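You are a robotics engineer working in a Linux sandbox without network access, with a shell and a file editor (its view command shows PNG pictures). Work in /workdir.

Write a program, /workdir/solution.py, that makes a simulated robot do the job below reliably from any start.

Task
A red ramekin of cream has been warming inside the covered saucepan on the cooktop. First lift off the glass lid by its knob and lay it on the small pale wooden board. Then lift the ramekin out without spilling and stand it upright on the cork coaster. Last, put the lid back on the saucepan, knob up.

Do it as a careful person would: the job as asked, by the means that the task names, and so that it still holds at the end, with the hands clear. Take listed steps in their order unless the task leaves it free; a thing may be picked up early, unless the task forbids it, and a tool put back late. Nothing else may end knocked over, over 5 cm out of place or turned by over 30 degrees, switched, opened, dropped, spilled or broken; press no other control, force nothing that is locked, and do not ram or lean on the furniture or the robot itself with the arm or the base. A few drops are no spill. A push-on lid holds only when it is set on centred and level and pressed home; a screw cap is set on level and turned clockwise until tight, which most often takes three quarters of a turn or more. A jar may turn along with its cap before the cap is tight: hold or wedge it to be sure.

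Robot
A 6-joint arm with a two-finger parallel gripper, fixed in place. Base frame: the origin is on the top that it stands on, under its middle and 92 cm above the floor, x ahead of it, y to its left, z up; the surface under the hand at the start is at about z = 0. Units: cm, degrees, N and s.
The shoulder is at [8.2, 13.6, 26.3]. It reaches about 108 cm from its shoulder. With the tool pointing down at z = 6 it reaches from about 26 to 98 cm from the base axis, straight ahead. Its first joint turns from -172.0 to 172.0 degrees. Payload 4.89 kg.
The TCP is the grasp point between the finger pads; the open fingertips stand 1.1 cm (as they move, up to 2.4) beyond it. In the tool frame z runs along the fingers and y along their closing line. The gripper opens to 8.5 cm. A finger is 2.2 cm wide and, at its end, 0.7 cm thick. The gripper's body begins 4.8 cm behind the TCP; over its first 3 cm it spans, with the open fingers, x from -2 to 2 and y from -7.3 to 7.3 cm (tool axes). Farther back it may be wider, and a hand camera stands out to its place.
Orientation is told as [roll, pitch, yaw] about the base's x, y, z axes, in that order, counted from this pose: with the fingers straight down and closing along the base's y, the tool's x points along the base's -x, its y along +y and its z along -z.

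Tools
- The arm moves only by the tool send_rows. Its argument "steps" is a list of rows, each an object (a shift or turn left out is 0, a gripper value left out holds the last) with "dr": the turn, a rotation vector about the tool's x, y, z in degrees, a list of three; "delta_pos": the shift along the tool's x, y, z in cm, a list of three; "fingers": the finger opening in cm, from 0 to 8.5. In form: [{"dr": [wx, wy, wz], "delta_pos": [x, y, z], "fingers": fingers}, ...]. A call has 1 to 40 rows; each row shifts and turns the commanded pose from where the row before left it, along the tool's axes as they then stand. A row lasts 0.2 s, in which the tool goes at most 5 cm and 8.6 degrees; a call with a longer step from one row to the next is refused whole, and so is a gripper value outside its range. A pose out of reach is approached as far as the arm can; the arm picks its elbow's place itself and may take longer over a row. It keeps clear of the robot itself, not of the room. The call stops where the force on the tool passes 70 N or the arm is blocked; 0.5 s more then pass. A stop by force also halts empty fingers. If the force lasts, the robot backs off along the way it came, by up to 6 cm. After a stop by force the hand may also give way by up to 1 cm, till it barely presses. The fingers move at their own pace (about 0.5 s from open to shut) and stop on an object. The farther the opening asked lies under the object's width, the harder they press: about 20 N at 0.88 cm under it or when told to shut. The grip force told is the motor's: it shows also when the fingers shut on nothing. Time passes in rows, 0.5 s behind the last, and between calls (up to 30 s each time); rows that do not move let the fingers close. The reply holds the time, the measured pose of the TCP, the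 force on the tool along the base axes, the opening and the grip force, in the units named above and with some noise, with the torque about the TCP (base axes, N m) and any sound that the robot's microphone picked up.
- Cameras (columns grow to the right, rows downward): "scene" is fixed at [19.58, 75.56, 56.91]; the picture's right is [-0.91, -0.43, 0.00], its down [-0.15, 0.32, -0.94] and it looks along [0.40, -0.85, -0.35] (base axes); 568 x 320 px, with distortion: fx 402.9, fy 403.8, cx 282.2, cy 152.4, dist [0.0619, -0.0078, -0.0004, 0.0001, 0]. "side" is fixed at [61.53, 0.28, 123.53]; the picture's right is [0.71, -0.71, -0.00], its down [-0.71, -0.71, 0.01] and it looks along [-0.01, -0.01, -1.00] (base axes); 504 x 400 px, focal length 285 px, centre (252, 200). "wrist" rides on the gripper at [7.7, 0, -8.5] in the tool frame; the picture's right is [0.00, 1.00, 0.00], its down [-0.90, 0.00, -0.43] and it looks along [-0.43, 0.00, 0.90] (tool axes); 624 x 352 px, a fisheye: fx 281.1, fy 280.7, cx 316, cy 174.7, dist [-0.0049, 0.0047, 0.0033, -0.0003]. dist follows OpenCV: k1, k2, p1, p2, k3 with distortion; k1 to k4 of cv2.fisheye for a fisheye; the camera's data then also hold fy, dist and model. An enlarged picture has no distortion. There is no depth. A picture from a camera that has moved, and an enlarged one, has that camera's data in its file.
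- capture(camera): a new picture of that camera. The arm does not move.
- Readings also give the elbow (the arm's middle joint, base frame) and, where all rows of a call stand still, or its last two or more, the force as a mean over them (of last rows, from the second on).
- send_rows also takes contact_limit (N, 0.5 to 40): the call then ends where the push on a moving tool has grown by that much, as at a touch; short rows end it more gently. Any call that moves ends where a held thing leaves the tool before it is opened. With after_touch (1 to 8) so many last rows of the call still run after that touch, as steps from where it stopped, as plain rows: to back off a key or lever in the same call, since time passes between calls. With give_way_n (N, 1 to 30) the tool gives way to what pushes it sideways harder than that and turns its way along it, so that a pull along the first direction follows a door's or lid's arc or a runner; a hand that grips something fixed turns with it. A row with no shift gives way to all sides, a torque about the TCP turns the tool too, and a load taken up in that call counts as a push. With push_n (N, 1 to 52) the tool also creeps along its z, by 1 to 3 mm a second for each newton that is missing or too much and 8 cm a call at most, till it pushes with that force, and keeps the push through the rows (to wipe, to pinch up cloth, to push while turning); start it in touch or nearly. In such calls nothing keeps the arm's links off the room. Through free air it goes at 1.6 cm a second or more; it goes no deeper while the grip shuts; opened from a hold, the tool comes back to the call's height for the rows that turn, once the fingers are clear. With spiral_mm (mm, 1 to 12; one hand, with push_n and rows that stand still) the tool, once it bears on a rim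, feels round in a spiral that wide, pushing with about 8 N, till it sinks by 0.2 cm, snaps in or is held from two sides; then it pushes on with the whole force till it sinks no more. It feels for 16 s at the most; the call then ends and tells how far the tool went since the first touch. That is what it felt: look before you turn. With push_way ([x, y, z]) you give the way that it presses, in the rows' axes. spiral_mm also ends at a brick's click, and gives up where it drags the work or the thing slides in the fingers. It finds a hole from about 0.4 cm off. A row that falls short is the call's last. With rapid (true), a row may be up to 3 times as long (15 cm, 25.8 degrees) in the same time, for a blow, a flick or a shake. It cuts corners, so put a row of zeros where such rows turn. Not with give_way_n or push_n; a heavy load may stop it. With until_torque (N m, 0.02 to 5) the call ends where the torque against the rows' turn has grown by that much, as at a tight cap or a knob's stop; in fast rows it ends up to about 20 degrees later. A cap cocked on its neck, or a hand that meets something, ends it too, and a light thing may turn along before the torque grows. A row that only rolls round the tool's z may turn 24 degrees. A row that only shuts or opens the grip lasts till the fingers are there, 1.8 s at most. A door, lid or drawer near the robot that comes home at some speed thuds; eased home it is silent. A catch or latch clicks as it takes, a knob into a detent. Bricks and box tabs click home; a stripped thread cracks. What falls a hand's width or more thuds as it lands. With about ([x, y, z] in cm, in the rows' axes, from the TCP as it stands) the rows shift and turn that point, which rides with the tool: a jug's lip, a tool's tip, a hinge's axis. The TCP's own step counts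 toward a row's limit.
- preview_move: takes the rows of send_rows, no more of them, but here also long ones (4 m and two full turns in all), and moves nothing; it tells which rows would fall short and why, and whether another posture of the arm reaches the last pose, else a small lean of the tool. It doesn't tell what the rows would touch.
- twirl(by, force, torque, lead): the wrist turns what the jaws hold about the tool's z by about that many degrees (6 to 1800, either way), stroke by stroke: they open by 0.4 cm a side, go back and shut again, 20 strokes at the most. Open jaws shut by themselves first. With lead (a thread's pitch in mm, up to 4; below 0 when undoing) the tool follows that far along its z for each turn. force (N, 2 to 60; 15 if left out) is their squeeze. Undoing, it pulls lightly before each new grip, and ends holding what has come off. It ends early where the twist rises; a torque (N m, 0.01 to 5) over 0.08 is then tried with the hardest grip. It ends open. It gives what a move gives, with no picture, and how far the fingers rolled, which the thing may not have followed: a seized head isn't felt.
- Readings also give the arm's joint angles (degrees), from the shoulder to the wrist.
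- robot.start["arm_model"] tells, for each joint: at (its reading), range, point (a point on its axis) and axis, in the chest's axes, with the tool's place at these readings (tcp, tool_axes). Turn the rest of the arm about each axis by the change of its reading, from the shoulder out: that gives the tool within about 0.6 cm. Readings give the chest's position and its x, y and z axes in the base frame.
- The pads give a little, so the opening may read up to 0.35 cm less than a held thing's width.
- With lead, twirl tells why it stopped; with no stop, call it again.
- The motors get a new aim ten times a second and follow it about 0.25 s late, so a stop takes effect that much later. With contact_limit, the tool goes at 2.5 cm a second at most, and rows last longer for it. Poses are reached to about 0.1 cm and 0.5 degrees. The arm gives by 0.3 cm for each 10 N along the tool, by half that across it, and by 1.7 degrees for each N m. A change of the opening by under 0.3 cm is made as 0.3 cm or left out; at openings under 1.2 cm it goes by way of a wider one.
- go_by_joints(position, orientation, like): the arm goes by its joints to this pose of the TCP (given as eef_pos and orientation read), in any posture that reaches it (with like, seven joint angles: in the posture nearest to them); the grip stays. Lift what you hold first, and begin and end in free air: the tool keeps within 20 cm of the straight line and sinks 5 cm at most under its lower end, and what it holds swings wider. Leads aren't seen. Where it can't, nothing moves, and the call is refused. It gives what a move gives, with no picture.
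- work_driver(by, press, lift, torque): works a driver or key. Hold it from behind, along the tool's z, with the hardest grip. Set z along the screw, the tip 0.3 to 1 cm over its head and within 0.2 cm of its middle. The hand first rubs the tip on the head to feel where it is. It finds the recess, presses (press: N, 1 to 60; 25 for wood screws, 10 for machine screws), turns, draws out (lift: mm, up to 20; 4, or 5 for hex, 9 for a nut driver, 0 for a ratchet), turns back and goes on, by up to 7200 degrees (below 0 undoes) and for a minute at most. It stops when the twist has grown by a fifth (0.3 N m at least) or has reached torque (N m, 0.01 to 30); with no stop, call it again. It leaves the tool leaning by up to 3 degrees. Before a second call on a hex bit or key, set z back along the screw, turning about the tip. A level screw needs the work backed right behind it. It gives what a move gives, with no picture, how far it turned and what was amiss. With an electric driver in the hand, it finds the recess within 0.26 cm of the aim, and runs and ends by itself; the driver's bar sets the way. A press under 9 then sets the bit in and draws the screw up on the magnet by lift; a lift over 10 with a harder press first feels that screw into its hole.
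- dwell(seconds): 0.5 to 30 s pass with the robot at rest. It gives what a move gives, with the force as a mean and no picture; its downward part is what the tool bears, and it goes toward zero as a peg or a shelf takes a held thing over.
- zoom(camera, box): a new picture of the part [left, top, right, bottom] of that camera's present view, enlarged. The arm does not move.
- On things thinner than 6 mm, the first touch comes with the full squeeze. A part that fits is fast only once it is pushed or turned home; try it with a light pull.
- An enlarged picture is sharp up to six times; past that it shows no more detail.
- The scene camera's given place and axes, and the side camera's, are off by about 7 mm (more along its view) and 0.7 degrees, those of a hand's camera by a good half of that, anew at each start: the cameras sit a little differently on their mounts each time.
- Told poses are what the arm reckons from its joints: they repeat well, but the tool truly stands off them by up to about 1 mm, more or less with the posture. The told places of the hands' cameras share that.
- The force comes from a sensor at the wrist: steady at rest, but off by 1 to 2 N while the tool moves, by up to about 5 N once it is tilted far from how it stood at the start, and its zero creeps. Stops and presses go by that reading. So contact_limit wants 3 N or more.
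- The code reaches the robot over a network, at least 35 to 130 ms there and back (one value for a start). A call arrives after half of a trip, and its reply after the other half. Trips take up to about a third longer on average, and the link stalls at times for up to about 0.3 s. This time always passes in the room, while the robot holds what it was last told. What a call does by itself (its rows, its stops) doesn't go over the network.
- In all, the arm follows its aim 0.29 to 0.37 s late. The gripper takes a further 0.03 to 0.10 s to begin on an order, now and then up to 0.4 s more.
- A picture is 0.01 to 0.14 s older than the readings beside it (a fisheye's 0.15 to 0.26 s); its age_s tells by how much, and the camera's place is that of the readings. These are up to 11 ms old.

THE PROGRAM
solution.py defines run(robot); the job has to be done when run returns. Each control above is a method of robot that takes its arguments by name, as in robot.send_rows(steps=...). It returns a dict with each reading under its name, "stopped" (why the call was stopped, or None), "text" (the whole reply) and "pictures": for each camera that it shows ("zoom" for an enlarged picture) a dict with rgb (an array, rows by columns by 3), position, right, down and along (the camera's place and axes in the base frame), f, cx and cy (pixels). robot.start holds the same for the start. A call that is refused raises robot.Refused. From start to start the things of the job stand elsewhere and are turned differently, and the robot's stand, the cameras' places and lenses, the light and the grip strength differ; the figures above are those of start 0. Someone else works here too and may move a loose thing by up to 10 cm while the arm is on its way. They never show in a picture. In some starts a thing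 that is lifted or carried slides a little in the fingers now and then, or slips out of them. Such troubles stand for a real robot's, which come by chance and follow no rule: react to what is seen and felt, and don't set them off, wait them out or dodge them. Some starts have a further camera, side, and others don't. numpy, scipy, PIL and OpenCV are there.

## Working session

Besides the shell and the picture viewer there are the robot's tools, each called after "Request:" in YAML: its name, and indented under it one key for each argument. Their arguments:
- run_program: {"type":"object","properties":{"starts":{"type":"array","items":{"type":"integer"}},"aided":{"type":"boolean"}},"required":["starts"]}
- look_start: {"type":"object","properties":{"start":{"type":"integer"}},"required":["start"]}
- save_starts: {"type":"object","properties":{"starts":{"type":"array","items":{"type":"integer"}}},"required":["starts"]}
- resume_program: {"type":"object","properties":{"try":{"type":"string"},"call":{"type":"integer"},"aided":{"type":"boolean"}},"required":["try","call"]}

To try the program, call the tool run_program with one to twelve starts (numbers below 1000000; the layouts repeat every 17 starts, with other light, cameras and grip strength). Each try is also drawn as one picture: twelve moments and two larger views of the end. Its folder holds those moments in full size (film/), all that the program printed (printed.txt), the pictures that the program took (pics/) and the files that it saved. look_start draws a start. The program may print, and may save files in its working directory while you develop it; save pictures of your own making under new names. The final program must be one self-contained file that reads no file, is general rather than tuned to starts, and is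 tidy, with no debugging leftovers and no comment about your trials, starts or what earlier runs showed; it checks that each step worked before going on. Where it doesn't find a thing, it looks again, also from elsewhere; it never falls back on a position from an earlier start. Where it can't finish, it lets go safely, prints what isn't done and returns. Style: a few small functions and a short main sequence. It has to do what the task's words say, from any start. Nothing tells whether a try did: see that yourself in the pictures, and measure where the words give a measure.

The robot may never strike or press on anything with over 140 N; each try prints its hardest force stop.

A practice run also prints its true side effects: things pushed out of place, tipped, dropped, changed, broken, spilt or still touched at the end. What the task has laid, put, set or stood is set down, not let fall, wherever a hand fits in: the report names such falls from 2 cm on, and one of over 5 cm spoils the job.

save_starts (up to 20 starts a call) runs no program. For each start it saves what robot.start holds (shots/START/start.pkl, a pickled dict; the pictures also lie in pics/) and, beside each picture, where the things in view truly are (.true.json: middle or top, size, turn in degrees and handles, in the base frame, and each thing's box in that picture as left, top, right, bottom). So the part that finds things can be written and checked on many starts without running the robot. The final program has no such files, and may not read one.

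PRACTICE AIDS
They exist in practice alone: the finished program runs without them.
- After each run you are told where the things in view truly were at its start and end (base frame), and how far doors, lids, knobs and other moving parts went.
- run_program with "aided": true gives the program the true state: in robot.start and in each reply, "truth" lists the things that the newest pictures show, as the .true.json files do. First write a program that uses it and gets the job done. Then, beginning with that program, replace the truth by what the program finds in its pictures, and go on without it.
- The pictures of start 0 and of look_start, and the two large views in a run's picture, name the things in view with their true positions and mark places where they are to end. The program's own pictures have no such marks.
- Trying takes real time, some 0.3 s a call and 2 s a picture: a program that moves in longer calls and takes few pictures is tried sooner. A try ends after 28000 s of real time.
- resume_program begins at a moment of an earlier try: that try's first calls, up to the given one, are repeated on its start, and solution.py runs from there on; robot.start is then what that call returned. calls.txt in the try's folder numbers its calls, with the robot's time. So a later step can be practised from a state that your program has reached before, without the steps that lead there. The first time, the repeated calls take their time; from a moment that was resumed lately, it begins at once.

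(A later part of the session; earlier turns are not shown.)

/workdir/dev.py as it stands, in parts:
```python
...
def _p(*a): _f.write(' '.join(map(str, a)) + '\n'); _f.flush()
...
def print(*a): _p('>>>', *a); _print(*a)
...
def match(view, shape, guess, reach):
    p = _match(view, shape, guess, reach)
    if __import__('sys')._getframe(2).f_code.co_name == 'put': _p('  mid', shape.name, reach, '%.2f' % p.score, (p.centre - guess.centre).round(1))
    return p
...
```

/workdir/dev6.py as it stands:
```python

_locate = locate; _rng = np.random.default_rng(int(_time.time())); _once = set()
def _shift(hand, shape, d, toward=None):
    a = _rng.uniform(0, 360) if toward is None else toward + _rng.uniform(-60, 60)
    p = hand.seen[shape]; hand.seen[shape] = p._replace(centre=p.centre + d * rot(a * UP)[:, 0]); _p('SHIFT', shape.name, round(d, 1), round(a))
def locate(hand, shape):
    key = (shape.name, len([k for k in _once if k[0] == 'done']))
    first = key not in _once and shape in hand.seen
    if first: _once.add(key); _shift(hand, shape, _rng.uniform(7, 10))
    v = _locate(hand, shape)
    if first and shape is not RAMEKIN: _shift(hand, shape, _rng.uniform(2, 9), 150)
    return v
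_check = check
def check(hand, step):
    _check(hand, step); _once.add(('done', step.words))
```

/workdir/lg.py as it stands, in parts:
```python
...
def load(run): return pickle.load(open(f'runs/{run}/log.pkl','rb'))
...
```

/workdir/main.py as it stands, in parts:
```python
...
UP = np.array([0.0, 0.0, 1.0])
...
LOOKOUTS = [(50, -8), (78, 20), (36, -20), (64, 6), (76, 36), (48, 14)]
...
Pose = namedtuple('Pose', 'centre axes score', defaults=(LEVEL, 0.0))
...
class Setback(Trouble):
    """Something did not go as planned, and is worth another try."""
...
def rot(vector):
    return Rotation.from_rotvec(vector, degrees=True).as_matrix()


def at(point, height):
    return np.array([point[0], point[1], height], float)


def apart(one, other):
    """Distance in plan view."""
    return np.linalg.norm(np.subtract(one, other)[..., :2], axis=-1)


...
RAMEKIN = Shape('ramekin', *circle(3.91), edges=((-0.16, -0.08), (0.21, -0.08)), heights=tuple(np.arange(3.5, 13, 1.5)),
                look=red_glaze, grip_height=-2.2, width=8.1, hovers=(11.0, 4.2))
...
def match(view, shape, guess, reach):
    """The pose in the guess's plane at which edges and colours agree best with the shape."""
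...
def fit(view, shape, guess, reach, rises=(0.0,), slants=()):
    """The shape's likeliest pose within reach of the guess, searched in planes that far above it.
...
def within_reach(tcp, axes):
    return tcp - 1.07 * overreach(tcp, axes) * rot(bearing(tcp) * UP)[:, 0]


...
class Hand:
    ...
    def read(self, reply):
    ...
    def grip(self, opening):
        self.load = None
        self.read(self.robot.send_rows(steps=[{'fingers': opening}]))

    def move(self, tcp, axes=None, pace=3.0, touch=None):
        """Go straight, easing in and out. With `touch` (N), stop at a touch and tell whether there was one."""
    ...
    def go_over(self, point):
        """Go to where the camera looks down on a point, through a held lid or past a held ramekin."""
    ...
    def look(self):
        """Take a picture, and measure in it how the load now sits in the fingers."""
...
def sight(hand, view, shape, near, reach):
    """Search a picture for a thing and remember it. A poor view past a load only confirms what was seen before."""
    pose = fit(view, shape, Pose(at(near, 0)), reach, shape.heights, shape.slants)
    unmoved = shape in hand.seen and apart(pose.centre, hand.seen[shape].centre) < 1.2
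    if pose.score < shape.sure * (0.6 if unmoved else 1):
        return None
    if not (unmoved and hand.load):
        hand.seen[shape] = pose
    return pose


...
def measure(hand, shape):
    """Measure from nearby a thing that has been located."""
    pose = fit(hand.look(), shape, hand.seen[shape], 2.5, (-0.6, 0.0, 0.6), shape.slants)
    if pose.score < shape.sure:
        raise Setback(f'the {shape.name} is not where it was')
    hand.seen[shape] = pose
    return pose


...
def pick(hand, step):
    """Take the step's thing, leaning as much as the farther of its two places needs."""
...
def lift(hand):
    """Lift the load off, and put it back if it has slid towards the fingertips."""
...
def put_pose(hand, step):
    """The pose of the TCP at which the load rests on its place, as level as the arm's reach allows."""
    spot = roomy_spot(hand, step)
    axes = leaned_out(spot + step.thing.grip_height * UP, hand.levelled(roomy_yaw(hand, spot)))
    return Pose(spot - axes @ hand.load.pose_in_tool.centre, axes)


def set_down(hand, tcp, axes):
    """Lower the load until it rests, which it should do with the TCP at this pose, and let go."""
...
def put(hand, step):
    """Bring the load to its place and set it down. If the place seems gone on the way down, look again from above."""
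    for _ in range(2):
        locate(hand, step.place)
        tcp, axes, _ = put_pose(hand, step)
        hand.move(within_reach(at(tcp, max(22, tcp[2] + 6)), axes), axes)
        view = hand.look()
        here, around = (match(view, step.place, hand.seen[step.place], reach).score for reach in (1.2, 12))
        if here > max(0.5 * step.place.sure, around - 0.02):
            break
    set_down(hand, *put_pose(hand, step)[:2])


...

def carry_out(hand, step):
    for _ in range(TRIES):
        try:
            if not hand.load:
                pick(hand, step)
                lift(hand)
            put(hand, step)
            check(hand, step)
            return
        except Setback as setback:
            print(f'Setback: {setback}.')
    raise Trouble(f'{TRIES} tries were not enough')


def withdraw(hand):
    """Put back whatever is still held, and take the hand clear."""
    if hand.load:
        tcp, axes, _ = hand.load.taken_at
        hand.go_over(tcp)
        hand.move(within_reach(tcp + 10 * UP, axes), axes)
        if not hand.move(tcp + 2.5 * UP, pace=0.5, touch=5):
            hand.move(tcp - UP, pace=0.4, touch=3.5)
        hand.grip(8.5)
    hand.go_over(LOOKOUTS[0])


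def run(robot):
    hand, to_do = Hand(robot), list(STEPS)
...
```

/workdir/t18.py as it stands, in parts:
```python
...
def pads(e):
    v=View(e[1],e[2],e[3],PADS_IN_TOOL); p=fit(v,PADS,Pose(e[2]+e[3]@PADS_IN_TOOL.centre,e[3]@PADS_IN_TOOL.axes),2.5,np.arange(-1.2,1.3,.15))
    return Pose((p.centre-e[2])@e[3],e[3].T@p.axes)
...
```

```bash
cd /workdir && for r in 025_start6 025_start31; do echo $r; grep -E 'SHIFT|mid |>>>|fit  (board|coaster|saucepan)' runs/$r/dbg.txt | cut -c1-130; done; cat > t39.py <<'E'
import re,glob,collections
import numpy as np
S=collections.defaultdict(list)
for f in sorted(glob.glob('runs/0*/dbg.txt')):
    if not 'runs/009'<f<'runs/025' : continue
    L=open(f).read().split('\n')
    for i,l in enumerate(L):
        if not L[i-1].startswith('  fit held'):
            m=re.match(r'  fit  (\w+) reach (\d+) z (\d+) score ([\d.]+).*ERR \[([^\]]*)\]',l)
            if m and m[2]=='12' and int(m[3])>30:
                e=np.array(m[5].split(),float)
                S[m[1]].append((float(m[4]),round(float(np.linalg.norm(e[:2])),1),f[5:-8],i))
for k,v in S.items():
    v.sort(); print(k,len(v),v[:16], np.median([x[0] for x in v]))
E
python t39.py
```

```text
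025_start6
  fit  coaster reach 25 z 35 score 0.85 [ 33.03 -21.2    0.8 ] tilt [0. 0.]  ERR [-0.37 -0.1   0.  ] 0 0.1s
  fit  coaster reach 12 z 35 score 0.86 [ 32.96 -21.     0.8 ] tilt [0. 0.]  ERR [-0.44  0.1   0.  ] 0 0.1s
  fit  board reach 25 z 35 score 0.77 [71.96 -3.55  2.3 ] tilt [0. 0.]  ERR [-0.44 -0.05  0.  ] 0 0.2s
  fit  board reach 12 z 35 score 0.71 [71.98 -3.64  2.3 ] tilt [0. 0.]  ERR [-0.42 -0.14  0.  ] 0 0.1s
SHIFT lid 8.7 77
SHIFT lid 3.8 124
SHIFT board 8.1 340
  fit  board reach 12 z 35 score 0.17 [76.48 -6.22  2.3 ] tilt [0. 0.]  ERR [ 4.08 -2.72  0.  ] 0 0.1s
  fit  board reach 25 z 35 score 0.45 [71.2  -4.57  2.3 ] tilt [0. 0.]  ERR [-1.2  -1.07  0.  ] 0 0.2s
  fit  board reach 25 z 35 score 0.17 [74.8  -1.44  2.3 ] tilt [0. 0.]  ERR [2.4  2.06 0.  ] 0 0.2s
  fit  board reach 25 z 35 score 0.34 [ 36.26 -39.23   2.3 ] tilt [0. 0.]  ERR [-36.14 -35.73   0.  ] 0 0.2s
  fit  board reach 25 z 35 score 0.64 [71.74 -3.62  2.3 ] tilt [0. 0.]  ERR [-0.66 -0.12  0.  ] 0 0.2s
  fit  board reach 12 z 35 score 0.48 [71.95 -3.66  2.3 ] tilt [0. 0.]  ERR [-0.45 -0.16  0.  ] 0 0.1s
SHIFT board 2.3 125
  mid board 1.2 0.26 [ 0.3 -1.1  0. ]
  mid board 12 0.45 [ 1.8 -1.6  0. ]
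  fit  board reach 12 z 35 score 0.57 [71.94 -3.67  2.3 ] tilt [0. 0.]  ERR [-0.46 -0.17  0.  ] 0 0.1s
  mid board 1.2 0.39 [0. 0. 0.]
  mid board 12 0.39 [0. 0. 0.]
  fit  board reach 12 z 35 score 0.19 [72.02 -3.65  2.3 ] tilt [0. 0.]  ERR [-0.38 -0.15  0.  ] 0 0.1s
>>> Done: lay the lid on the board.
SHIFT ramekin 8.2 202
  fit  saucepan reach 12 z 35 score 0.91 [97.64 12.73 15.5 ] tilt [0. 0.]  ERR [-0.17 -0.16  0.  ] 0 0.1s
SHIFT coaster 9.5 30
  fit  coaster reach 12 z 35 score 0.87 [ 33.06 -21.01   0.8 ] tilt [0. 0.]  ERR [-0.34  0.09  0.  ] 0 0.1s
  fit  coaster reach 12 z 35 score 0.86 [ 33.1  -20.96   0.8 ] tilt [0. 0.]  ERR [-0.3   0.14  0.  ] 0 0.1s
SHIFT coaster 3.0 117
  mid coaster 1.2 0.21 [-0.2 -1.   0. ]
  mid coaster 12 0.86 [ 1.6 -3.   0. ]
  fit  coaster reach 12 z 35 score 0.87 [ 33.17 -21.42   0.8 ] tilt [0. 0.]  ERR [-0.23 -0.32  0.  ] 0 0.1s
  fit  coaster reach 12 z 35 score 0.86 [ 33.09 -21.     0.8 ] tilt [0. 0.]  ERR [-0.31  0.1   0.  ] 0 0.1s
  mid coaster 1.2 0.87 [0.  0.8 0. ]
  mid coaster 12 0.87 [0.  0.8 0. ]
  fit  coaster reach 12 z 35 score 0.25 [ 22.34 -20.91   0.8 ] tilt [0. 0.]  ERR [-11.06   0.19   0.  ] 0 0.1s
>>> Done: stand the ramekin on the coaster.
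SHIFT lid 7.9 348
SHIFT lid 4.7 105
SHIFT saucepan 9.3 280
  fit  saucepan reach 12 z 35 score 0.69 [97.79 12.84 15.5 ] tilt [0. 0.]  ERR [-0.02 -0.05  0.  ] 0 0.1s
  fit  saucepan reach 12 z 35 score 0.74 [97.69 12.71 15.5 ] tilt [0. 0.]  ERR [-0.12 -0.18  0.  ] 0 0.1s
SHIFT saucepan 7.3 109
  mid saucepan 1.2 0.15 [-0.6  0.2  0. ]
  mid saucepan 12 0.44 [ 2.2 -7.   0. ]
  fit  saucepan reach 12 z 35 score 0.86 [97.7  12.68 15.5 ] tilt [0. 0.]  ERR [-0.11 -0.21  0.  ] 0 0.1s
  fit  saucepan reach 12 z 35 score 0.74 [97.73 12.76 15.5 ] tilt [0. 0.]  ERR [-0.08 -0.13  0.  ] 0 0.1s
  mid saucepan 1.2 0.49 [-0.2  0.2  0. ]
  mid saucepan 12 0.49 [-0.2  0.2  0. ]
  fit  saucepan reach 12 z 35 score 0.96 [97.62 12.63 15.5 ] tilt [0. 0.]  ERR [-0.19 -0.26  0.  ] 0 0.1s
>>> Done: put the lid back on the saucepan.
025_start31
  fit  coaster reach 25 z 35 score 0.73 [ 51.94 -17.59   0.8 ] tilt [0. 0.]  ERR [-0.16  0.11  0.  ] 0 0.1s
  fit  coaster reach 12 z 35 score 0.73 [ 51.95 -17.64   0.8 ] tilt [0. 0.]  ERR [-0.15  0.06  0.  ] 0 0.1s
  fit  board reach 25 z 35 score 0.80 [60.43  0.66  2.3 ] tilt [0. 0.]  ERR [-0.07 -0.04  0.  ] 0 0.2s
  fit  board reach 12 z 35 score 0.78 [60.45  0.65  2.3 ] tilt [0. 0.]  ERR [-0.05 -0.05  0.  ] 0 0.1s
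SHIFT lid 8.7 77
SHIFT lid 3.8 124
SHIFT board 8.1 340
  fit  board reach 12 z 35 score 0.27 [60.6   0.68  2.3 ] tilt [0. 0.]  ERR [ 0.1  -0.02  0.  ] 0 0.1s
  fit  board reach 25 z 35 score 0.60 [60.37  0.6   2.3 ] tilt [0. 0.]  ERR [-0.13 -0.1   0.  ] 0 0.2s
  fit  board reach 12 z 35 score 0.55 [60.44  0.64  2.3 ] tilt [0. 0.]  ERR [-0.06 -0.06  0.  ] 0 0.1s
SHIFT board 2.3 125
  mid board 1.2 0.31 [ 0.4 -0.7  0. ]
  mid board 12 0.50 [ 1.3 -2.   0. ]
  fit  board reach 12 z 35 score 0.68 [60.47  0.64  2.3 ] tilt [0. 0.]  ERR [-0.03 -0.06  0.  ] 0 0.1s
  mid board 1.2 0.42 [0. 0. 0.]
  mid board 12 0.42 [0. 0. 0.]
  fit  board reach 12 z 35 score 0.18 [60.46  0.61  2.3 ] tilt [0. 0.]  ERR [-0.04 -0.09  0.  ] 0 0.1s
>>> Done: lay the lid on the board.
SHIFT ramekin 8.2 202
  fit  saucepan reach 12 z 35 score 0.87 [91.03 20.76 15.5 ] tilt [0. 0.]  ERR [ 0.02 -0.03  0.  ] 0 0.1s
SHIFT coaster 9.5 30
  fit  coaster reach 12 z 35 score 0.73 [ 51.95 -17.68   0.8 ] tilt [0. 0.]  ERR [-0.15  0.02  0.  ] 0 0.1s
  fit  coaster reach 12 z 35 score 0.71 [ 51.97 -17.64   0.8 ] tilt [0. 0.]  ERR [-0.13  0.06  0.  ] 0 0.1s
SHIFT coaster 3.0 117
  mid coaster 1.2 0.13 [-0.2 -0.8  0. ]
  mid coaster 12 0.31 [ 0.8 -2.4  0. ]
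  fit  coaster reach 12 z 35 score 0.66 [ 51.96 -17.64   0.8 ] tilt [0. 0.]  ERR [-0.14  0.06  0.  ] 0 0.1s
  mid coaster 1.2 0.59 [-0.6  0.6  0. ]
  mid coaster 12 0.59 [-0.6  0.6  0. ]
  fit  coaster reach 12 z 35 score 0.23 [ 41.34 -15.12   0.8 ] tilt [0. 0.]  ERR [-10.76   2.58   0.  ] 0 0.1s
>>> Done: stand the ramekin on the coaster.
SHIFT lid 7.9 348
SHIFT lid 4.7 105
>>> Setback: the lid slipped out of the fingers.
SHIFT saucepan 9.3 280
  fit  saucepan reach 12 z 35 score 0.50 [90.95 20.84 15.5 ] tilt [0. 0.]  ERR [-0.06  0.05  0.  ] 0 0.1s
  fit  saucepan reach 25 z 35 score 0.36 [ 64.86 -10.42  15.5 ] tilt [0. 0.]  ERR [-26.15 -31.21   0.  ] 0 0.1s
  fit  saucepan reach 25 z 35 score 0.49 [91.12 20.73 15.5 ] tilt [0. 0.]  ERR [ 0.11 -0.06  0.  ] 0 0.1s
  fit  saucepan reach 25 z 35 score 0.40 [50.88 -1.15 15.5 ] tilt [0. 0.]  ERR [-40.13 -21.94   0.  ] 0 0.1s
  fit  saucepan reach 25 z 35 score 0.39 [61.99  5.3  15.5 ] tilt [0. 0.]  ERR [-29.02 -15.49   0.  ] 0 0.1s
  fit  saucepan reach 25 z 35 score 0.64 [91.06 20.69 15.5 ] tilt [0. 0.]  ERR [ 0.05 -0.1   0.  ] 0 0.1s
  fit  saucepan reach 12 z 35 score 0.67 [91.06 20.71 15.5 ] tilt [0. 0.]  ERR [ 0.05 -0.08  0.  ] 0 0.1s
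SHIFT saucepan 7.3 109
  mid saucepan 1.2 0.10 [-0.2  0.2  0. ]
  mid saucepan 12 0.49 [ 2.2 -6.8  0. ]
  fit  saucepan reach 12 z 35 score 0.68 [91.06 20.77 15.5 ] tilt [0. 0.]  ERR [ 0.05 -0.02  0.  ] 0 0.1s
  fit  saucepan reach 12 z 35 score 0.65 [91.06 20.74 15.5 ] tilt [0. 0.]  ERR [ 0.05 -0.05  0.  ] 0 0.1s
  mid saucepan 1.2 0.35 [0. 0. 0.]
  mid saucepan 12 0.35 [0. 0. 0.]
  fit  saucepan reach 12 z 35 score 0.93 [91.2  20.67 15.5 ] tilt [0. 0.]  ERR [ 0.2  -0.12  0.  ] 0 0.1s
>>> Done: put the lid back on the saucepan.
coaster 36 [(0.19, 9.0, '009_start17', 72), (0.2, 9.5, '011_start10', 72), (0.2, 11.0, '011_start17', 73), (0.21, 8.6, '013_start17', 76), (0.21, 11.1, '009_start27', 73), (0.23, 10.9, '013_start27', 77), (0.23, 13.0, '009_start24', 73), (0.24, 10.8, '021_start27', 76), (0.26, 11.8, '011_start23', 72), (0.27, 10.3, '009_start23', 72), (0.28, 8.4, '009_start33', 72), (0.29, 10.5, '021_start5', 76), (0.3, 10.2, '009_start22', 72), (0.3, 10.8, '011_start28', 72), (0.31, 9.5, '009_start45', 81), (0.32, 9.9, '013_start45', 94)] 0.585
board 38 [(0.18, 0.0, '009_start23', 42), (0.18, 0.0, '011_start23', 42), (0.18, 0.2, '009_start24', 43), (0.18, 0.2, '011_start17', 42), (0.18, 0.5, '009_start27', 42), (0.18, 0.5, '010_start6', 46), (0.19, 0.2, '009_start33', 42), (0.19, 0.2, '009_start45', 42), (0.19, 0.2, '010_start0', 46), (0.19, 0.2, '013_start17', 44), (0.19, 0.3, '009_start17', 42), (0.19, 0.3, '011_start10', 42), (0.19, 0.5, '013_start27', 44), (0.19, 0.5, '021_start27', 44), (0.2, 0.4, '009_start22', 42), (0.2, 0.4, '009_start29', 42)] 0.46499999999999997
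lid 74 [(0.52, 0.5, '013_start27', 95), (0.65, 1.6, '013_start27', 101), (0.65, 1.6, '013_start27', 141), (0.66, 1.5, '013_start27', 133), (0.66, 1.6, '013_start27', 117), (0.66, 1.6, '013_start27', 125), (0.68, 1.6, '013_start27', 109), (0.77, 0.6, '023_start27', 10), (0.78, 0.6, '022_start27', 7), (0.78, 0.6, '022_start27', 21), (0.78, 0.7, '022_start27', 9), (0.78, 0.7, '024_start27', 13), (0.8, 0.6, '022_start27', 29), (0.81, 0.1, '011_start23', 76), (0.81, 0.2, '009_start22', 76), (0.82, 0.2, '010_start6', 19)] 0.86
ramekin 20 [(0.85, 0.3, '010_start6', 50), (0.86, 0.1, '009_start24', 47), (0.86, 0.2, '009_start17', 46), (0.86, 0.2, '009_start23', 46), (0.86, 0.2, '009_start33', 46), (0.86, 0.2, '011_start28', 46), (0.87, 0.0, '010_start0', 50), (0.87, 0.1, '009_start29', 46), (0.87, 0.2, '011_start17', 46), (0.87, 0.2, '013_start17', 48), (0.87, 0.3, '021_start27', 48), (0.88, 0.0, '009_start22', 46), (0.88, 0.1, '011_start10', 46), (0.88, 0.1, '011_start23', 46), (0.88, 0.1, '021_start5', 48), (0.88, 0.3, '009_start27', 46)] 0.87
saucepan 39 [(0.86, 0.1, '009_start24', 48), (0.86, 0.1, '009_start33', 47), (0.86, 0.2, '009_start45', 47), (0.86, 0.2, '011_start28', 47), (0.87, 0.2, '009_start29', 47), (0.88, 0.1, '009_start17', 47), (0.88, 0.1, '010_start0', 51), (0.88, 0.1, '011_start17', 47), (0.88, 0.2, '010_start6', 51), (0.88, 0.2, '013_start45', 67), (0.88, 0.3, '009_start27', 47), (0.89, 0.1, '011_start10', 47), (0.89, 0.2, '013_start17', 49), (0.89, 0.2, '013_start45', 49), (0.89, 0.3, '013_start27', 49), (0.89, 0.3, '021_start27', 49)] 0.92
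```

```bash
cd /workdir && cp main.py main_v4.py && python - <<'E'
s=open('main.py').read()
def rep(a,b):
    global s
    assert s.count(a)==1,a
    s=s.replace(a,b)
rep('''    """Search a picture for a thing and remember it. A poor view past a load only confirms what was seen before."""
    pose = fit(view, shape, Pose(at(near, 0)), reach, shape.heights, shape.slants)
    unmoved = shape in hand.seen and apart(pose.centre, hand.seen[shape].centre) < 1.2
    if pose.score < shape.sure * (0.6 if unmoved else 1):
        return None
    if not (unmoved and hand.load):
        hand.seen[shape] = pose
    return pose
''','''    """Search a picture for a thing, and remember where it is."""
    pose = fit(view, shape, Pose(at(near, 0)), reach, shape.heights, shape.slants)
    if pose.score < shape.sure:
        return None
    hand.seen[shape] = pose
    return pose
''')
rep('''    if pose.score < shape.sure:
        raise Setback(f'the {shape.name} is not where it was')
    hand.seen[shape] = pose
    return pose
''','''    if pose.score < shape.sure or apart(pose.centre, hand.seen[shape].centre) > 2:
        raise Setback(f'the {shape.name} is not where it was')
    hand.seen[shape] = pose
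    return pose


def still_there(hand, view, place):
    """Whether a place has stayed where it was, as far as the poor view past a load can tell."""
    here, around = (match(view, place, hand.seen[place], reach).score for reach in (1.2, 12))
    return here > max(0.2, 0.75 * around)


def follow(hand, place):
    """Carry the load over a place, and after it if it has been moved."""
    for _ in range(3):
        hand.go_over(hand.seen[place].centre)
        view = hand.look()
        if still_there(hand, view, place):
            return
        if not sight(hand, view, place, hand.seen[place].centre, 12):
            break
    raise Setback(f'the {place.name} is not where it was')
''')
rep('''        locate(hand, step.place)
        tcp, axes, _ = put_pose(hand, step)
        hand.move(within_reach(at(tcp, max(22, tcp[2] + 6)), axes), axes)
        view = hand.look()
        here, around = (match(view, step.place, hand.seen[step.place], reach).score for reach in (1.2, 12))
        if here > max(0.5 * step.place.sure, around - 0.02):
            break
    set_down(hand, *put_pose(hand, step)[:2])
''','''        follow(hand, step.place)
        tcp, axes, _ = put_pose(hand, step)
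        hand.move(within_reach(at(tcp, max(22, tcp[2] + 6)), axes), axes)
        if still_there(hand, hand.look(), step.place):
            break
    set_down(hand, *put_pose(hand, step)[:2])


def put_back(hand):
    """Return the load to where it was taken from."""
    tcp, axes, _ = hand.load.taken_at
    hand.go_over(tcp)
    hand.move(within_reach(tcp + 10 * UP, axes), axes)
    if not hand.move(tcp + 2.5 * UP, pace=0.5, touch=5):
        hand.move(tcp - UP, pace=0.4, touch=3.5)
    hand.grip(8.5)
''')
rep('''            if not hand.load:
                pick(hand, step)
                lift(hand)
            put(hand, step)
''','''            if hand.load:
                put_back(hand)
                locate(hand, step.place)
            pick(hand, step)
            lift(hand)
            put(hand, step)
''')
rep('''def carry_out(hand, step):
    for _''','''def carry_out(hand, step):
    """Do a step. After a setback with a load in hand, put it back and look for its place with a clear view."""
    for _''')
rep('''def withdraw(hand):
    """Put back whatever is still held, and take the hand clear."""
    if hand.load:
        tcp, axes, _ = hand.load.taken_at
        hand.go_over(tcp)
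        hand.move(within_reach(tcp + 10 * UP, axes), axes)
        if not hand.move(tcp + 2.5 * UP, pace=0.5, touch=5):
            hand.move(tcp - UP, pace=0.4, touch=3.5)
        hand.grip(8.5)
    hand.go_over(LOOKOUTS[0])


''','')
rep('''        withdraw(hand)
''','''        if hand.load:
            put_back(hand)
        hand.go_over(LOOKOUTS[0])
''')
open('main.py','w').write(s)
d=open('dev.py').read()
d=d.replace("f_code.co_name == 'put'","f_code.co_name == 'still_there'")
open('dev.py','w').write(d)
open('dev6.py','w').write('''
_locate = locate; _follow = follow; _rng = np.random.default_rng(); _once = set()
def _shift(hand, shape, d, toward=None):
    a = _rng.uniform(0, 360) if toward is None else toward + _rng.uniform(-60, 60)
    p = hand.seen[shape]; hand.seen[shape] = p._replace(centre=p.centre + d * rot(a * UP)[:, 0]); _p('SHIFT', shape.name, round(d, 1), round(a))
def _wrap(fn):
    def g(hand, shape):
        global _rng
        if not _once: _rng = np.random.default_rng(int(abs(hand.pads.centre[0]) * 1e6))
        key = (shape.name, len([k for k in _once if k[0] == 'done']))
        first = key not in _once and shape in hand.seen
        if first: _once.add(key); _shift(hand, shape, _rng.uniform(4, 10))
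        v = fn(hand, shape)
        if first and shape is not RAMEKIN: _shift(hand, shape, _rng.uniform(2, 9), 150)
        return v
    return g
locate = _wrap(_locate); follow = _wrap(_follow)
_check = check
def check(hand, step):
    _check(hand, step); _once.add(('done', step.words))
''')
E
cat main.py dev.py dev6.py > solution.py; python -c "import solution"; rm -f dbg.txt
```

```text
(no output)
```

Request:
run_program:
  starts: [18,6,22,28]
  aided: true

```text
start 18: the program ran to its end; ended at 327 s after 179 calls; force stops 0; side effects: none; picture: runs/026_start18/film.png
truly, at the start (base frame, cm): saucepan lid middle [91.0, 20.7, 17.7], turned -45.0 degrees; wooden trivet middle [64.4, -4.0, 1.5], turned -137.0 degrees; ramekin middle [91.0, 20.7, 8.8], turned -45.0 degrees; cork coaster middle [46.3, -3.5, 0.4], turned 144.0 degrees; saucepan middle [96.9, 14.8, 11.1], turned -45.0 degrees
truly, at the end (base frame, cm): saucepan lid middle [90.9, 20.8, 17.7], turned -50.0 degrees; wooden trivet middle [64.4, -4.0, 1.5], turned -137.0 degrees; ramekin middle [46.2, -3.5, 2.9], turned -63.0 degrees; cork coaster middle [46.3, -3.4, 0.4], turned 144.0 degrees; saucepan middle [96.9, 14.9, 11.1], turned -45.0 degrees; microwave time dial middle [53.7, -25.6, 14.0], turned to 0.0 degrees (shut 0.0, open 240.0); microwave door middle [70.9, -11.4, 13.7], turned to 0.0 degrees (shut 0.0, open 95.0); microwave stop button middle [56.1, -24.6, 6.0], slid to -0.0 (shut 0.0, open 0.3); microwave start button middle [52.7, -28.0, 6.0], slid to -0.0 (shut 0.0, open 0.3); air fryer temperature dial middle [51.6, -45.5, 27.9], turned to 0.0 degrees (shut 0.0, open 180.0); microwave middle [78.4, -26.1, 13.0], turned -135.0 degrees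; air fryer time dial middle [45.5, -51.6, 27.9], turned to 0.0 degrees (shut 0.0, open 180.0)
truly, parts that move: microwave time dial turns from 0 (shut) to 240 (open) degrees: 0 at the start, 0 to 0 on the way, 0 at the end; microwave door turns from 0 (shut) to 95 (open) degrees: 0 at the start, 0 to 0 on the way, 0 at the end; microwave stop button slides from 0 (shut) to 3 (open) mm: -0 at the start, -0 to -0 on the way, -0 at the end; microwave start button slides from 0 (shut) to 3 (open) mm: -0 at the start, -0 to -0 on the way, -0 at the end; air fryer temperature dial turns from 0 (shut) to 180 (open) degrees: 0 at the start, 0 to 0 on the way, 0 at the end; air fryer time dial turns from 0 (shut) to 180 (open) degrees: 0 at the start, 0 to 0 on the way, 0 at the end; right cooktop dial turns from 0 (shut) to 150 (open) degrees: 0 at the start, 0 to 0 on the way, 0 at the end; left cooktop dial turns from 0 (shut) to 150 (open) degrees: 0 at the start, 0 to 0 on the way, 0 at the end
Setback: the lid is not where it was.
Setback: the board is not where it was.
Done: lay the lid on the board.
Done: stand the ramekin on the coaster.
Setback: the lid is not where it was.
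Setback: the saucepan is not where it was.
Done: put the lid back on the saucepan.

start 6: the program ran to its end; ended at 293 s after 156 calls; force stops 0; side effects: none; picture: runs/026_start6/film.png
truly, at the start (base frame, cm): saucepan lid middle [98.1, 13.7, 17.7], turned -45.0 degrees; wooden trivet middle [72.4, -3.5, 1.5], turned -122.0 degrees; ramekin middle [98.0, 13.7, 8.8], turned -45.0 degrees; cork coaster middle [33.4, -21.1, 0.4], turned 123.0 degrees; saucepan middle [103.9, 7.8, 11.1], turned -45.0 degrees; air fryer temperature dial middle [58.7, -52.5, 27.9], turned to 0.0 degrees (shut 0.0, open 180.0); air fryer time dial middle [52.6, -58.6, 27.9], turned to 0.0 degrees (shut 0.0, open 180.0); air fryer middle [56.6, -56.5, 14.9], turned -135.0 degrees; microwave time dial middle [60.8, -32.6, 14.0], turned to 0.0 degrees (shut 0.0, open 240.0); air fryer basket middle [51.9, -51.8, 6.7], slid to 0.0 (shut 0.0, open 19.0); microwave start button middle [59.8, -35.0, 6.0], slid to -0.0 (shut 0.0, open 0.3); cereal bowl middle [82.2, -51.2, 45.8], turned -124.0 degrees; microwave stop button middle [63.2, -31.6, 6.0], slid to -0.0 (shut 0.0, open 0.3); wine glass middle [45.6, -70.3, 13.1], turned -45.0 degrees; wine glass middle [38.6, -74.6, 13.1], turned -45.0 degrees; microwave middle [85.5, -33.1, 13.0], turned -135.0 degrees
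truly, at the end (base frame, cm): saucepan lid middle [91.7, 10.9, 18.4], turned -66.0 degrees; wooden trivet middle [72.4, -3.5, 1.5], turned -122.0 degrees; ramekin middle [33.1, -21.3, 2.9], turned -111.0 degrees; cork coaster middle [33.4, -21.1, 0.4], turned 123.0 degrees; saucepan middle [103.9, 7.8, 11.1], turned -45.0 degrees; microwave time dial middle [60.8, -32.6, 14.0], turned to 0.0 degrees (shut 0.0, open 240.0); microwave door middle [77.9, -18.5, 13.7], turned to 0.0 degrees (shut 0.0, open 95.0); microwave stop button middle [63.2, -31.6, 6.0], slid to -0.0 (shut 0.0, open 0.3); microwave start button middle [59.8, -35.0, 6.0], slid to -0.0 (shut 0.0, open 0.3)
truly, parts that move: air fryer temperature dial turns from 0 (shut) to 180 (open) degrees: 0 at the start, 0 to 0 on the way, 0 at the end; air fryer time dial turns from 0 (shut) to 180 (open) degrees: 0 at the start, 0 to 0 on the way, 0 at the end; microwave time dial turns from 0 (shut) to 240 (open) degrees: 0 at the start, 0 to 0 on the way, 0 at the end; air fryer basket slides from 0 (shut) to 190 (open) mm: 0 at the start, 0 to 0 on the way, 0 at the end; microwave start button slides from 0 (shut) to 3 (open) mm: -0 at the start, -0 to -0 on the way, -0 at the end; microwave stop button slides from 0 (shut) to 3 (open) mm: -0 at the start, -0 to -0 on the way, -0 at the end; microwave door turns from 0 (shut) to 95 (open) degrees: 0 at the start, 0 to 0 on the way, 0 at the end; right cooktop dial turns from 0 (shut) to 150 (open) degrees: 0 at the start, 0 to 0 on the way, 0 at the end
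Setback: the lid is not where it was.
Setback: the board is not where it was.
Done: lay the lid on the board.
Done: stand the ramekin on the coaster.
Setback: the lid is not where it was.
Done: put the lid back on the saucepan.

start 22: the program ran to its end; ended at 340 s after 179 calls; force stops 0; side effects: none; picture: runs/026_start22/film.png
truly, at the start (base frame, cm): saucepan lid middle [87.5, 24.3, 17.7], turned -45.0 degrees; wooden trivet middle [65.1, 2.1, 1.5], turned 46.0 degrees; ramekin middle [87.4, 24.3, 8.8], turned -45.0 degrees; cork coaster middle [41.7, -7.1, 0.4], turned -8.0 degrees; saucepan middle [93.3, 18.4, 11.1], turned -45.0 degrees; right cooktop dial middle [70.2, 28.8, 5.5], turned to 0.0 degrees (shut 0.0, open 150.0)
truly, at the end (base frame, cm): saucepan lid middle [87.5, 24.3, 17.7], turned -40.0 degrees; wooden trivet middle [65.1, 2.1, 1.5], turned 46.0 degrees; ramekin middle [41.6, -7.1, 2.9], turned -63.0 degrees; cork coaster middle [41.7, -7.1, 0.4], turned -8.0 degrees; saucepan middle [93.3, 18.4, 11.1], turned -45.0 degrees; microwave time dial middle [50.2, -22.0, 14.0], turned to 0.0 degrees (shut 0.0, open 240.0); microwave door middle [67.3, -7.9, 13.7], turned to 0.0 degrees (shut 0.0, open 95.0); microwave stop button middle [52.6, -21.0, 6.0], slid to -0.0 (shut 0.0, open 0.3); microwave start button middle [49.2, -24.4, 6.0], slid to -0.0 (shut 0.0, open 0.3); air fryer temperature dial middle [48.0, -42.0, 27.9], turned to 0.0 degrees (shut 0.0, open 180.0); microwave middle [74.9, -22.6, 13.0], turned -135.0 degrees; air fryer time dial middle [42.0, -48.0, 27.9], turned to 0.0 degrees (shut 0.0, open 180.0); air fryer middle [46.0, -46.0, 14.9], turned -135.0 degrees; air fryer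 basket middle [41.2, -41.2, 6.7], slid to 0.0 (shut 0.0, open 19.0)
truly, parts that move: right cooktop dial turns from 0 (shut) to 150 (open) degrees: 0 at the start, 0 to 0 on the way, 0 at the end; microwave time dial turns from 0 (shut) to 240 (open) degrees: 0 at the start, 0 to 0 on the way, 0 at the end; microwave door turns from 0 (shut) to 95 (open) degrees: 0 at the start, 0 to 0 on the way, 0 at the end; microwave stop button slides from 0 (shut) to 3 (open) mm: -0 at the start, -0 to -0 on the way, -0 at the end; microwave start button slides from 0 (shut) to 3 (open) mm: -0 at the start, -0 to -0 on the way, -0 at the end; air fryer temperature dial turns from 0 (shut) to 180 (open) degrees: 0 at the start, 0 to 0 on the way, 0 at the end; air fryer time dial turns from 0 (shut) to 180 (open) degrees: 0 at the start, 0 to 0 on the way, 0 at the end; air fryer basket slides from 0 (shut) to 190 (open) mm: 0 at the start, 0 to 0 on the way, 0 at the end
Setback: the lid is not where it was.
Setback: the board is not where it was.
Done: lay the lid on the board.
Done: stand the ramekin on the coaster.
Setback: the lid is not where it was.
Setback: the saucepan is not where it was.
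Done: put the lid back on the saucepan.

start 28: the program ran to its end; ended at 321 s after 177 calls; force stops 0; side effects: none; picture: runs/026_start28/film.png
truly, at the start (base frame, cm): saucepan lid middle [91.0, 20.8, 17.7], turned -45.0 degrees; wooden trivet middle [57.6, 2.9, 1.5], turned -43.0 degrees; ramekin middle [91.0, 20.8, 8.8], turned -45.0 degrees; cork coaster middle [53.4, -13.3, 0.4], turned -130.0 degrees; saucepan middle [96.9, 14.9, 11.1], turned -45.0 degrees; microwave time dial middle [53.7, -25.6, 14.0], turned to 0.0 degrees (shut 0.0, open 240.0); air fryer temperature dial middle [51.6, -45.5, 27.9], turned to 0.0 degrees (shut 0.0, open 180.0); air fryer time dial middle [45.5, -51.6, 27.9], turned to 0.0 degrees (shut 0.0, open 180.0); microwave door middle [70.9, -11.4, 13.7], turned to 0.0 degrees (shut 0.0, open 95.0); microwave stop button middle [56.1, -24.5, 6.0], slid to -0.0 (shut 0.0, open 0.3); microwave start button middle [52.7, -27.9, 6.0], slid to -0.0 (shut 0.0, open 0.3); microwave middle [78.4, -26.1, 13.0], turned -135.0 degrees; air fryer middle [49.5, -49.5, 14.9], turned -135.0 degrees; air fryer basket middle [44.8, -44.7, 6.7], slid to 0.0 (shut 0.0, open 19.0); plate cabinet door middle [73.8, -27.7, 77.4], turned to 0.0 degrees (shut 0.0, open 95.0)
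truly, at the end (base frame, cm): saucepan lid middle [90.8, 20.8, 17.8], turned -51.0 degrees; wooden trivet middle [57.5, 2.7, 1.5], turned -43.0 degrees; ramekin middle [52.9, -13.3, 2.9], turned -77.0 degrees; cork coaster middle [53.4, -13.3, 0.4], turned -130.0 degrees; saucepan middle [96.9, 14.9, 11.1], turned -45.0 degrees; microwave time dial middle [53.7, -25.6, 14.0], turned to 0.0 degrees (shut 0.0, open 240.0); microwave door middle [70.9, -11.4, 13.7], turned to 0.0 degrees (shut 0.0, open 95.0); microwave stop button middle [56.1, -24.5, 6.0], slid to -0.0 (shut 0.0, open 0.3); microwave start button middle [52.7, -27.9, 6.0], slid to -0.0 (shut 0.0, open 0.3); air fryer temperature dial middle [51.6, -45.5, 27.9], turned to 0.0 degrees (shut 0.0, open 180.0); microwave middle [78.4, -26.1, 13.0], turned -135.0 degrees; air fryer time dial middle [45.5, -51.6, 27.9], turned to 0.0 degrees (shut 0.0, open 180.0)
truly, parts that move: microwave time dial turns from 0 (shut) to 240 (open) degrees: 0 at the start, 0 to 0 on the way, 0 at the end; air fryer temperature dial turns from 0 (shut) to 180 (open) degrees: 0 at the start, 0 to 0 on the way, 0 at the end; air fryer time dial turns from 0 (shut) to 180 (open) degrees: 0 at the start, 0 to 0 on the way, 0 at the end; microwave door turns from 0 (shut) to 95 (open) degrees: 0 at the start, 0 to 0 on the way, 0 at the end; microwave stop button slides from 0 (shut) to 3 (open) mm: -0 at the start, -0 to -0 on the way, -0 at the end; microwave start button slides from 0 (shut) to 3 (open) mm: -0 at the start, -0 to -0 on the way, -0 at the end; air fryer basket slides from 0 (shut) to 190 (open) mm: 0 at the start, 0 to 0 on the way, 0 at the end; plate cabinet door turns from 0 (shut) to 95 (open) degrees: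 0 at the start, 0 to 0 on the way, 0 at the end
Setback: the lid is not where it was.
Done: lay the lid on the board.
Done: stand the ramekin on the coaster.
Setback: the lid is not where it was.
Setback: the saucepan is not where it was.
Setback: the lid slipped out of the fingers.
Done: put the lid back on the saucepan.
```

```bash
cd /workdir && tail -42 runs/026_start6/dbg.txt | cut -c1-190
```

```text
mv t236 [71.3  0.1 16. ] ori [0.1, -13.0, 20.2] err [-0.03  0.    0.05] F [0.5, 0.8, 0.2] T  w 8.5 elb 104.2  
mv t239 [71.3  0.1 35. ] ori [0.1, -13.0, 20.2] err [ 0.07 -0.01 -0.01] F [0.0, 0.4, -0.2] T  w 8.5 elb 90.4  
grip 8.5 8.5 0.0 [0.0, 0.5, -0.3]
mv t241 [68.  -1.1 35. ] ori [0.2, 0.1, 20.2] err [0.   0.01 0.04] F [0.2, 0.3, 0.4] T  w 8.5 elb 84.7  
  fit  lid reach 12 z 35 score 0.86 [71.82 -4.03  4.04] tilt [-0.   0.2]  ERR [-0.18 -0.23 -0.16] 0 0.6s
mv t244 [68.3 -3.8 35. ] ori [-0.1, 0.0, -3.7] err [-0.01  0.03  0.03] F [-0.2, 0.2, -0.5] T  w 8.5 elb 84.2  
  fit  lid reach 12 z 35 score 0.84 [71.76 -3.96  4.04] tilt [0.1 0.2]  ERR [-0.24 -0.16 -0.16] 0 0.9s
mv t248 [71.8 -4.  12.1] ori [-0.1, -13.1, -3.6] err [ 0.03 -0.1   0.  ] F [1.0, 0.8, 1.3] T  w 8.5 elb 105.1  
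  fit  lid reach 2.5 z 12 score 0.78 [71.93 -3.81  4.19] tilt [-0.1  0.4]  ERR [-0.07 -0.01 -0.01] 0 0.2s
mv t250 [72.  -3.8 12.2] ori [-0.1, -13.0, 1.6] err [-0.05  0.04 -0.03] F [0.5, 1.1, 0.7] T  w 8.5 elb 104.9  
mv t253 [72.  -3.8  8.7] ori [-0.1, -13.0, 1.6] err [-0.05  0.04  0.01] F [0.5, 1.1, 0.4] T [-0.14, 0.09, -0.04] w 8.5 elb 105.6  
grip 0 4.1 24.0 [0.1, 0.6, 0.4]
mv t257 [71.9 -3.8 12.8] ori [-0.1, -13.0, 1.6] err [ 0.03 -0.02 -0.02] F [0.7, 0.4, -2.9] T  w 4.1 elb 104.7  
  fit held lid reach 1.5 z 13 score 0.49 [72.1  -3.83  8.23] tilt [-0.2  1.2] intool [ 0.86 -0.05  4.43] ERR [ 0.1  -0.03  0.03] 0 0.3s
SHIFT saucepan 6.6 213
mv t259 [71.9 -3.8 16.7] ori [-0.1, -13.0, 1.6] err [0.04 0.02 0.03] F [1.1, 1.0, -2.8] T  w 4.1 elb 103.3  
mv t262 [72.  -3.8 35. ] ori [-0.1, -13.0, 1.6] err [-0.03  0.02  0.03] F [0.6, 1.0, -2.5] T  w 4.1 elb 89.9  
mv t265 [89.2  8.4 35. ] ori [0.2, -14.2, 26.7] err [0.05 0.05 0.  ] F [-0.4, 0.7, -1.5] T  w 4.1 elb 51.4  
  fit held lid reach 1.5 z 35 score 0.51 [89.29  8.41 30.48] tilt [ 1.1 -1.6] intool [ 1.05 -0.05  4.4 ] ERR [-0.01 -0.09 -0.02] 1 0.5s
  mid saucepan 1.2 0.17 [ 0.8 -0.6  0. ]
  mid saucepan 12 0.68 [5.6 3.6 0. ]
  fit  saucepan reach 12 z 35 score 0.68 [98.   13.44 15.5 ] tilt [0. 0.]  ERR [-0.01 -0.25  0.  ] 0 0.1s
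mv t269 [94.  14.1 35. ] ori [-0.1, -12.6, -11.6] err [-0.04 -0.   -0.06] F [0.7, 0.5, -2.5] T  w 4.1 elb 28.0  
  fit held lid reach 1.5 z 35 score 0.53 [94.08 13.98 30.42] tilt [0.3 2.8] intool [ 0.85 -0.03  4.44] ERR [ 0.08 -0.12  0.02] 0 0.4s
  mid saucepan 1.2 0.77 [-0.2  0.2  0. ]
  mid saucepan 12 0.77 [-0.2  0.2  0. ]
SHIFT saucepan 6.8 203
mv t272 [91.5 11.  26.5] ori [0.0, -15.3, -32.7] err [-0.05  0.    0.05] F [1.5, 1.2, -2.8] T  w 4.1 elb 51.3  
  fit held lid reach 1.5 z 27 score 0.48 [91.7  10.87 22.01] tilt [-1.1 -1.3] intool [0.9  0.02 4.47] ERR [ 0.1  -0.03  0.01] 2 0.3s
  mid saucepan 1.2 0.21 [1. 0. 0.]
  mid saucepan 12 0.27 [6.2 3.  0. ]
mv t273 [91.6 10.9 23.1] ori [0.1, -13.5, -32.7] err [ 0.   -0.04 -0.1 ] F [1.3, 0.7, -2.7] T  w 4.1 elb 52.1  
mv t276 [91.6 10.9 19.1] ori [0.0, -13.6, -32.7] err [-0.02  0.03  2.19] F [1.5, 1.0, -2.1] T [-0.16, 0.16, -0.04] w 4.1 elb 53.4 stopped in row 9: the force on the tool changed by as much a
grip 8.5 8.5 0.1 [1.0, 0.7, -0.1]
mv t279 [91.6 10.9 25.8] ori [0.0, -13.6, -32.9] err [-0.03 -0.02 -0.05] F [1.1, 0.8, -0.4] T  w 8.5 elb 49.8  
  fit  lid reach 2.5 z 26 score 0.79 [91.6  10.69 16.17] tilt [-2.1  0.5]  ERR [-0.1  -0.21 -0.53] 0 0.1s
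mv t281 [91.6 10.9 29.7] ori [0.0, -13.6, -32.9] err [0.03 0.01 0.06] F [1.3, 1.0, -0.7] T  w 8.5 elb 45.3  
mv t283 [91.6 10.9 35. ] ori [0.1, -13.6, -32.9] err [-0.02 -0.08 -0.03] F [1.3, 0.5, -0.6] T  w 8.5 elb 38.1  
mv t287 [88.6  8.8 35. ] ori [-0.1, -0.2, 31.8] err [0.06 0.03 0.  ] F [0.6, 0.0, -0.1] T  w 8.5 elb 28.7  
  fit  saucepan reach 12 z 35 score 0.85 [91.63 10.62 15.5 ] tilt [0. 0.]  ERR [-6.38 -3.07  0.  ] 0 0.1s
>>> Done: put the lid back on the saucepan.
mv t292 [47.8 -5.3 35. ] ori [0.0, 0.2, -50.2] err [-0.   -0.22  0.12] F [0.6, -0.3, -0.2] T  w 8.5 elb 113.9  
```

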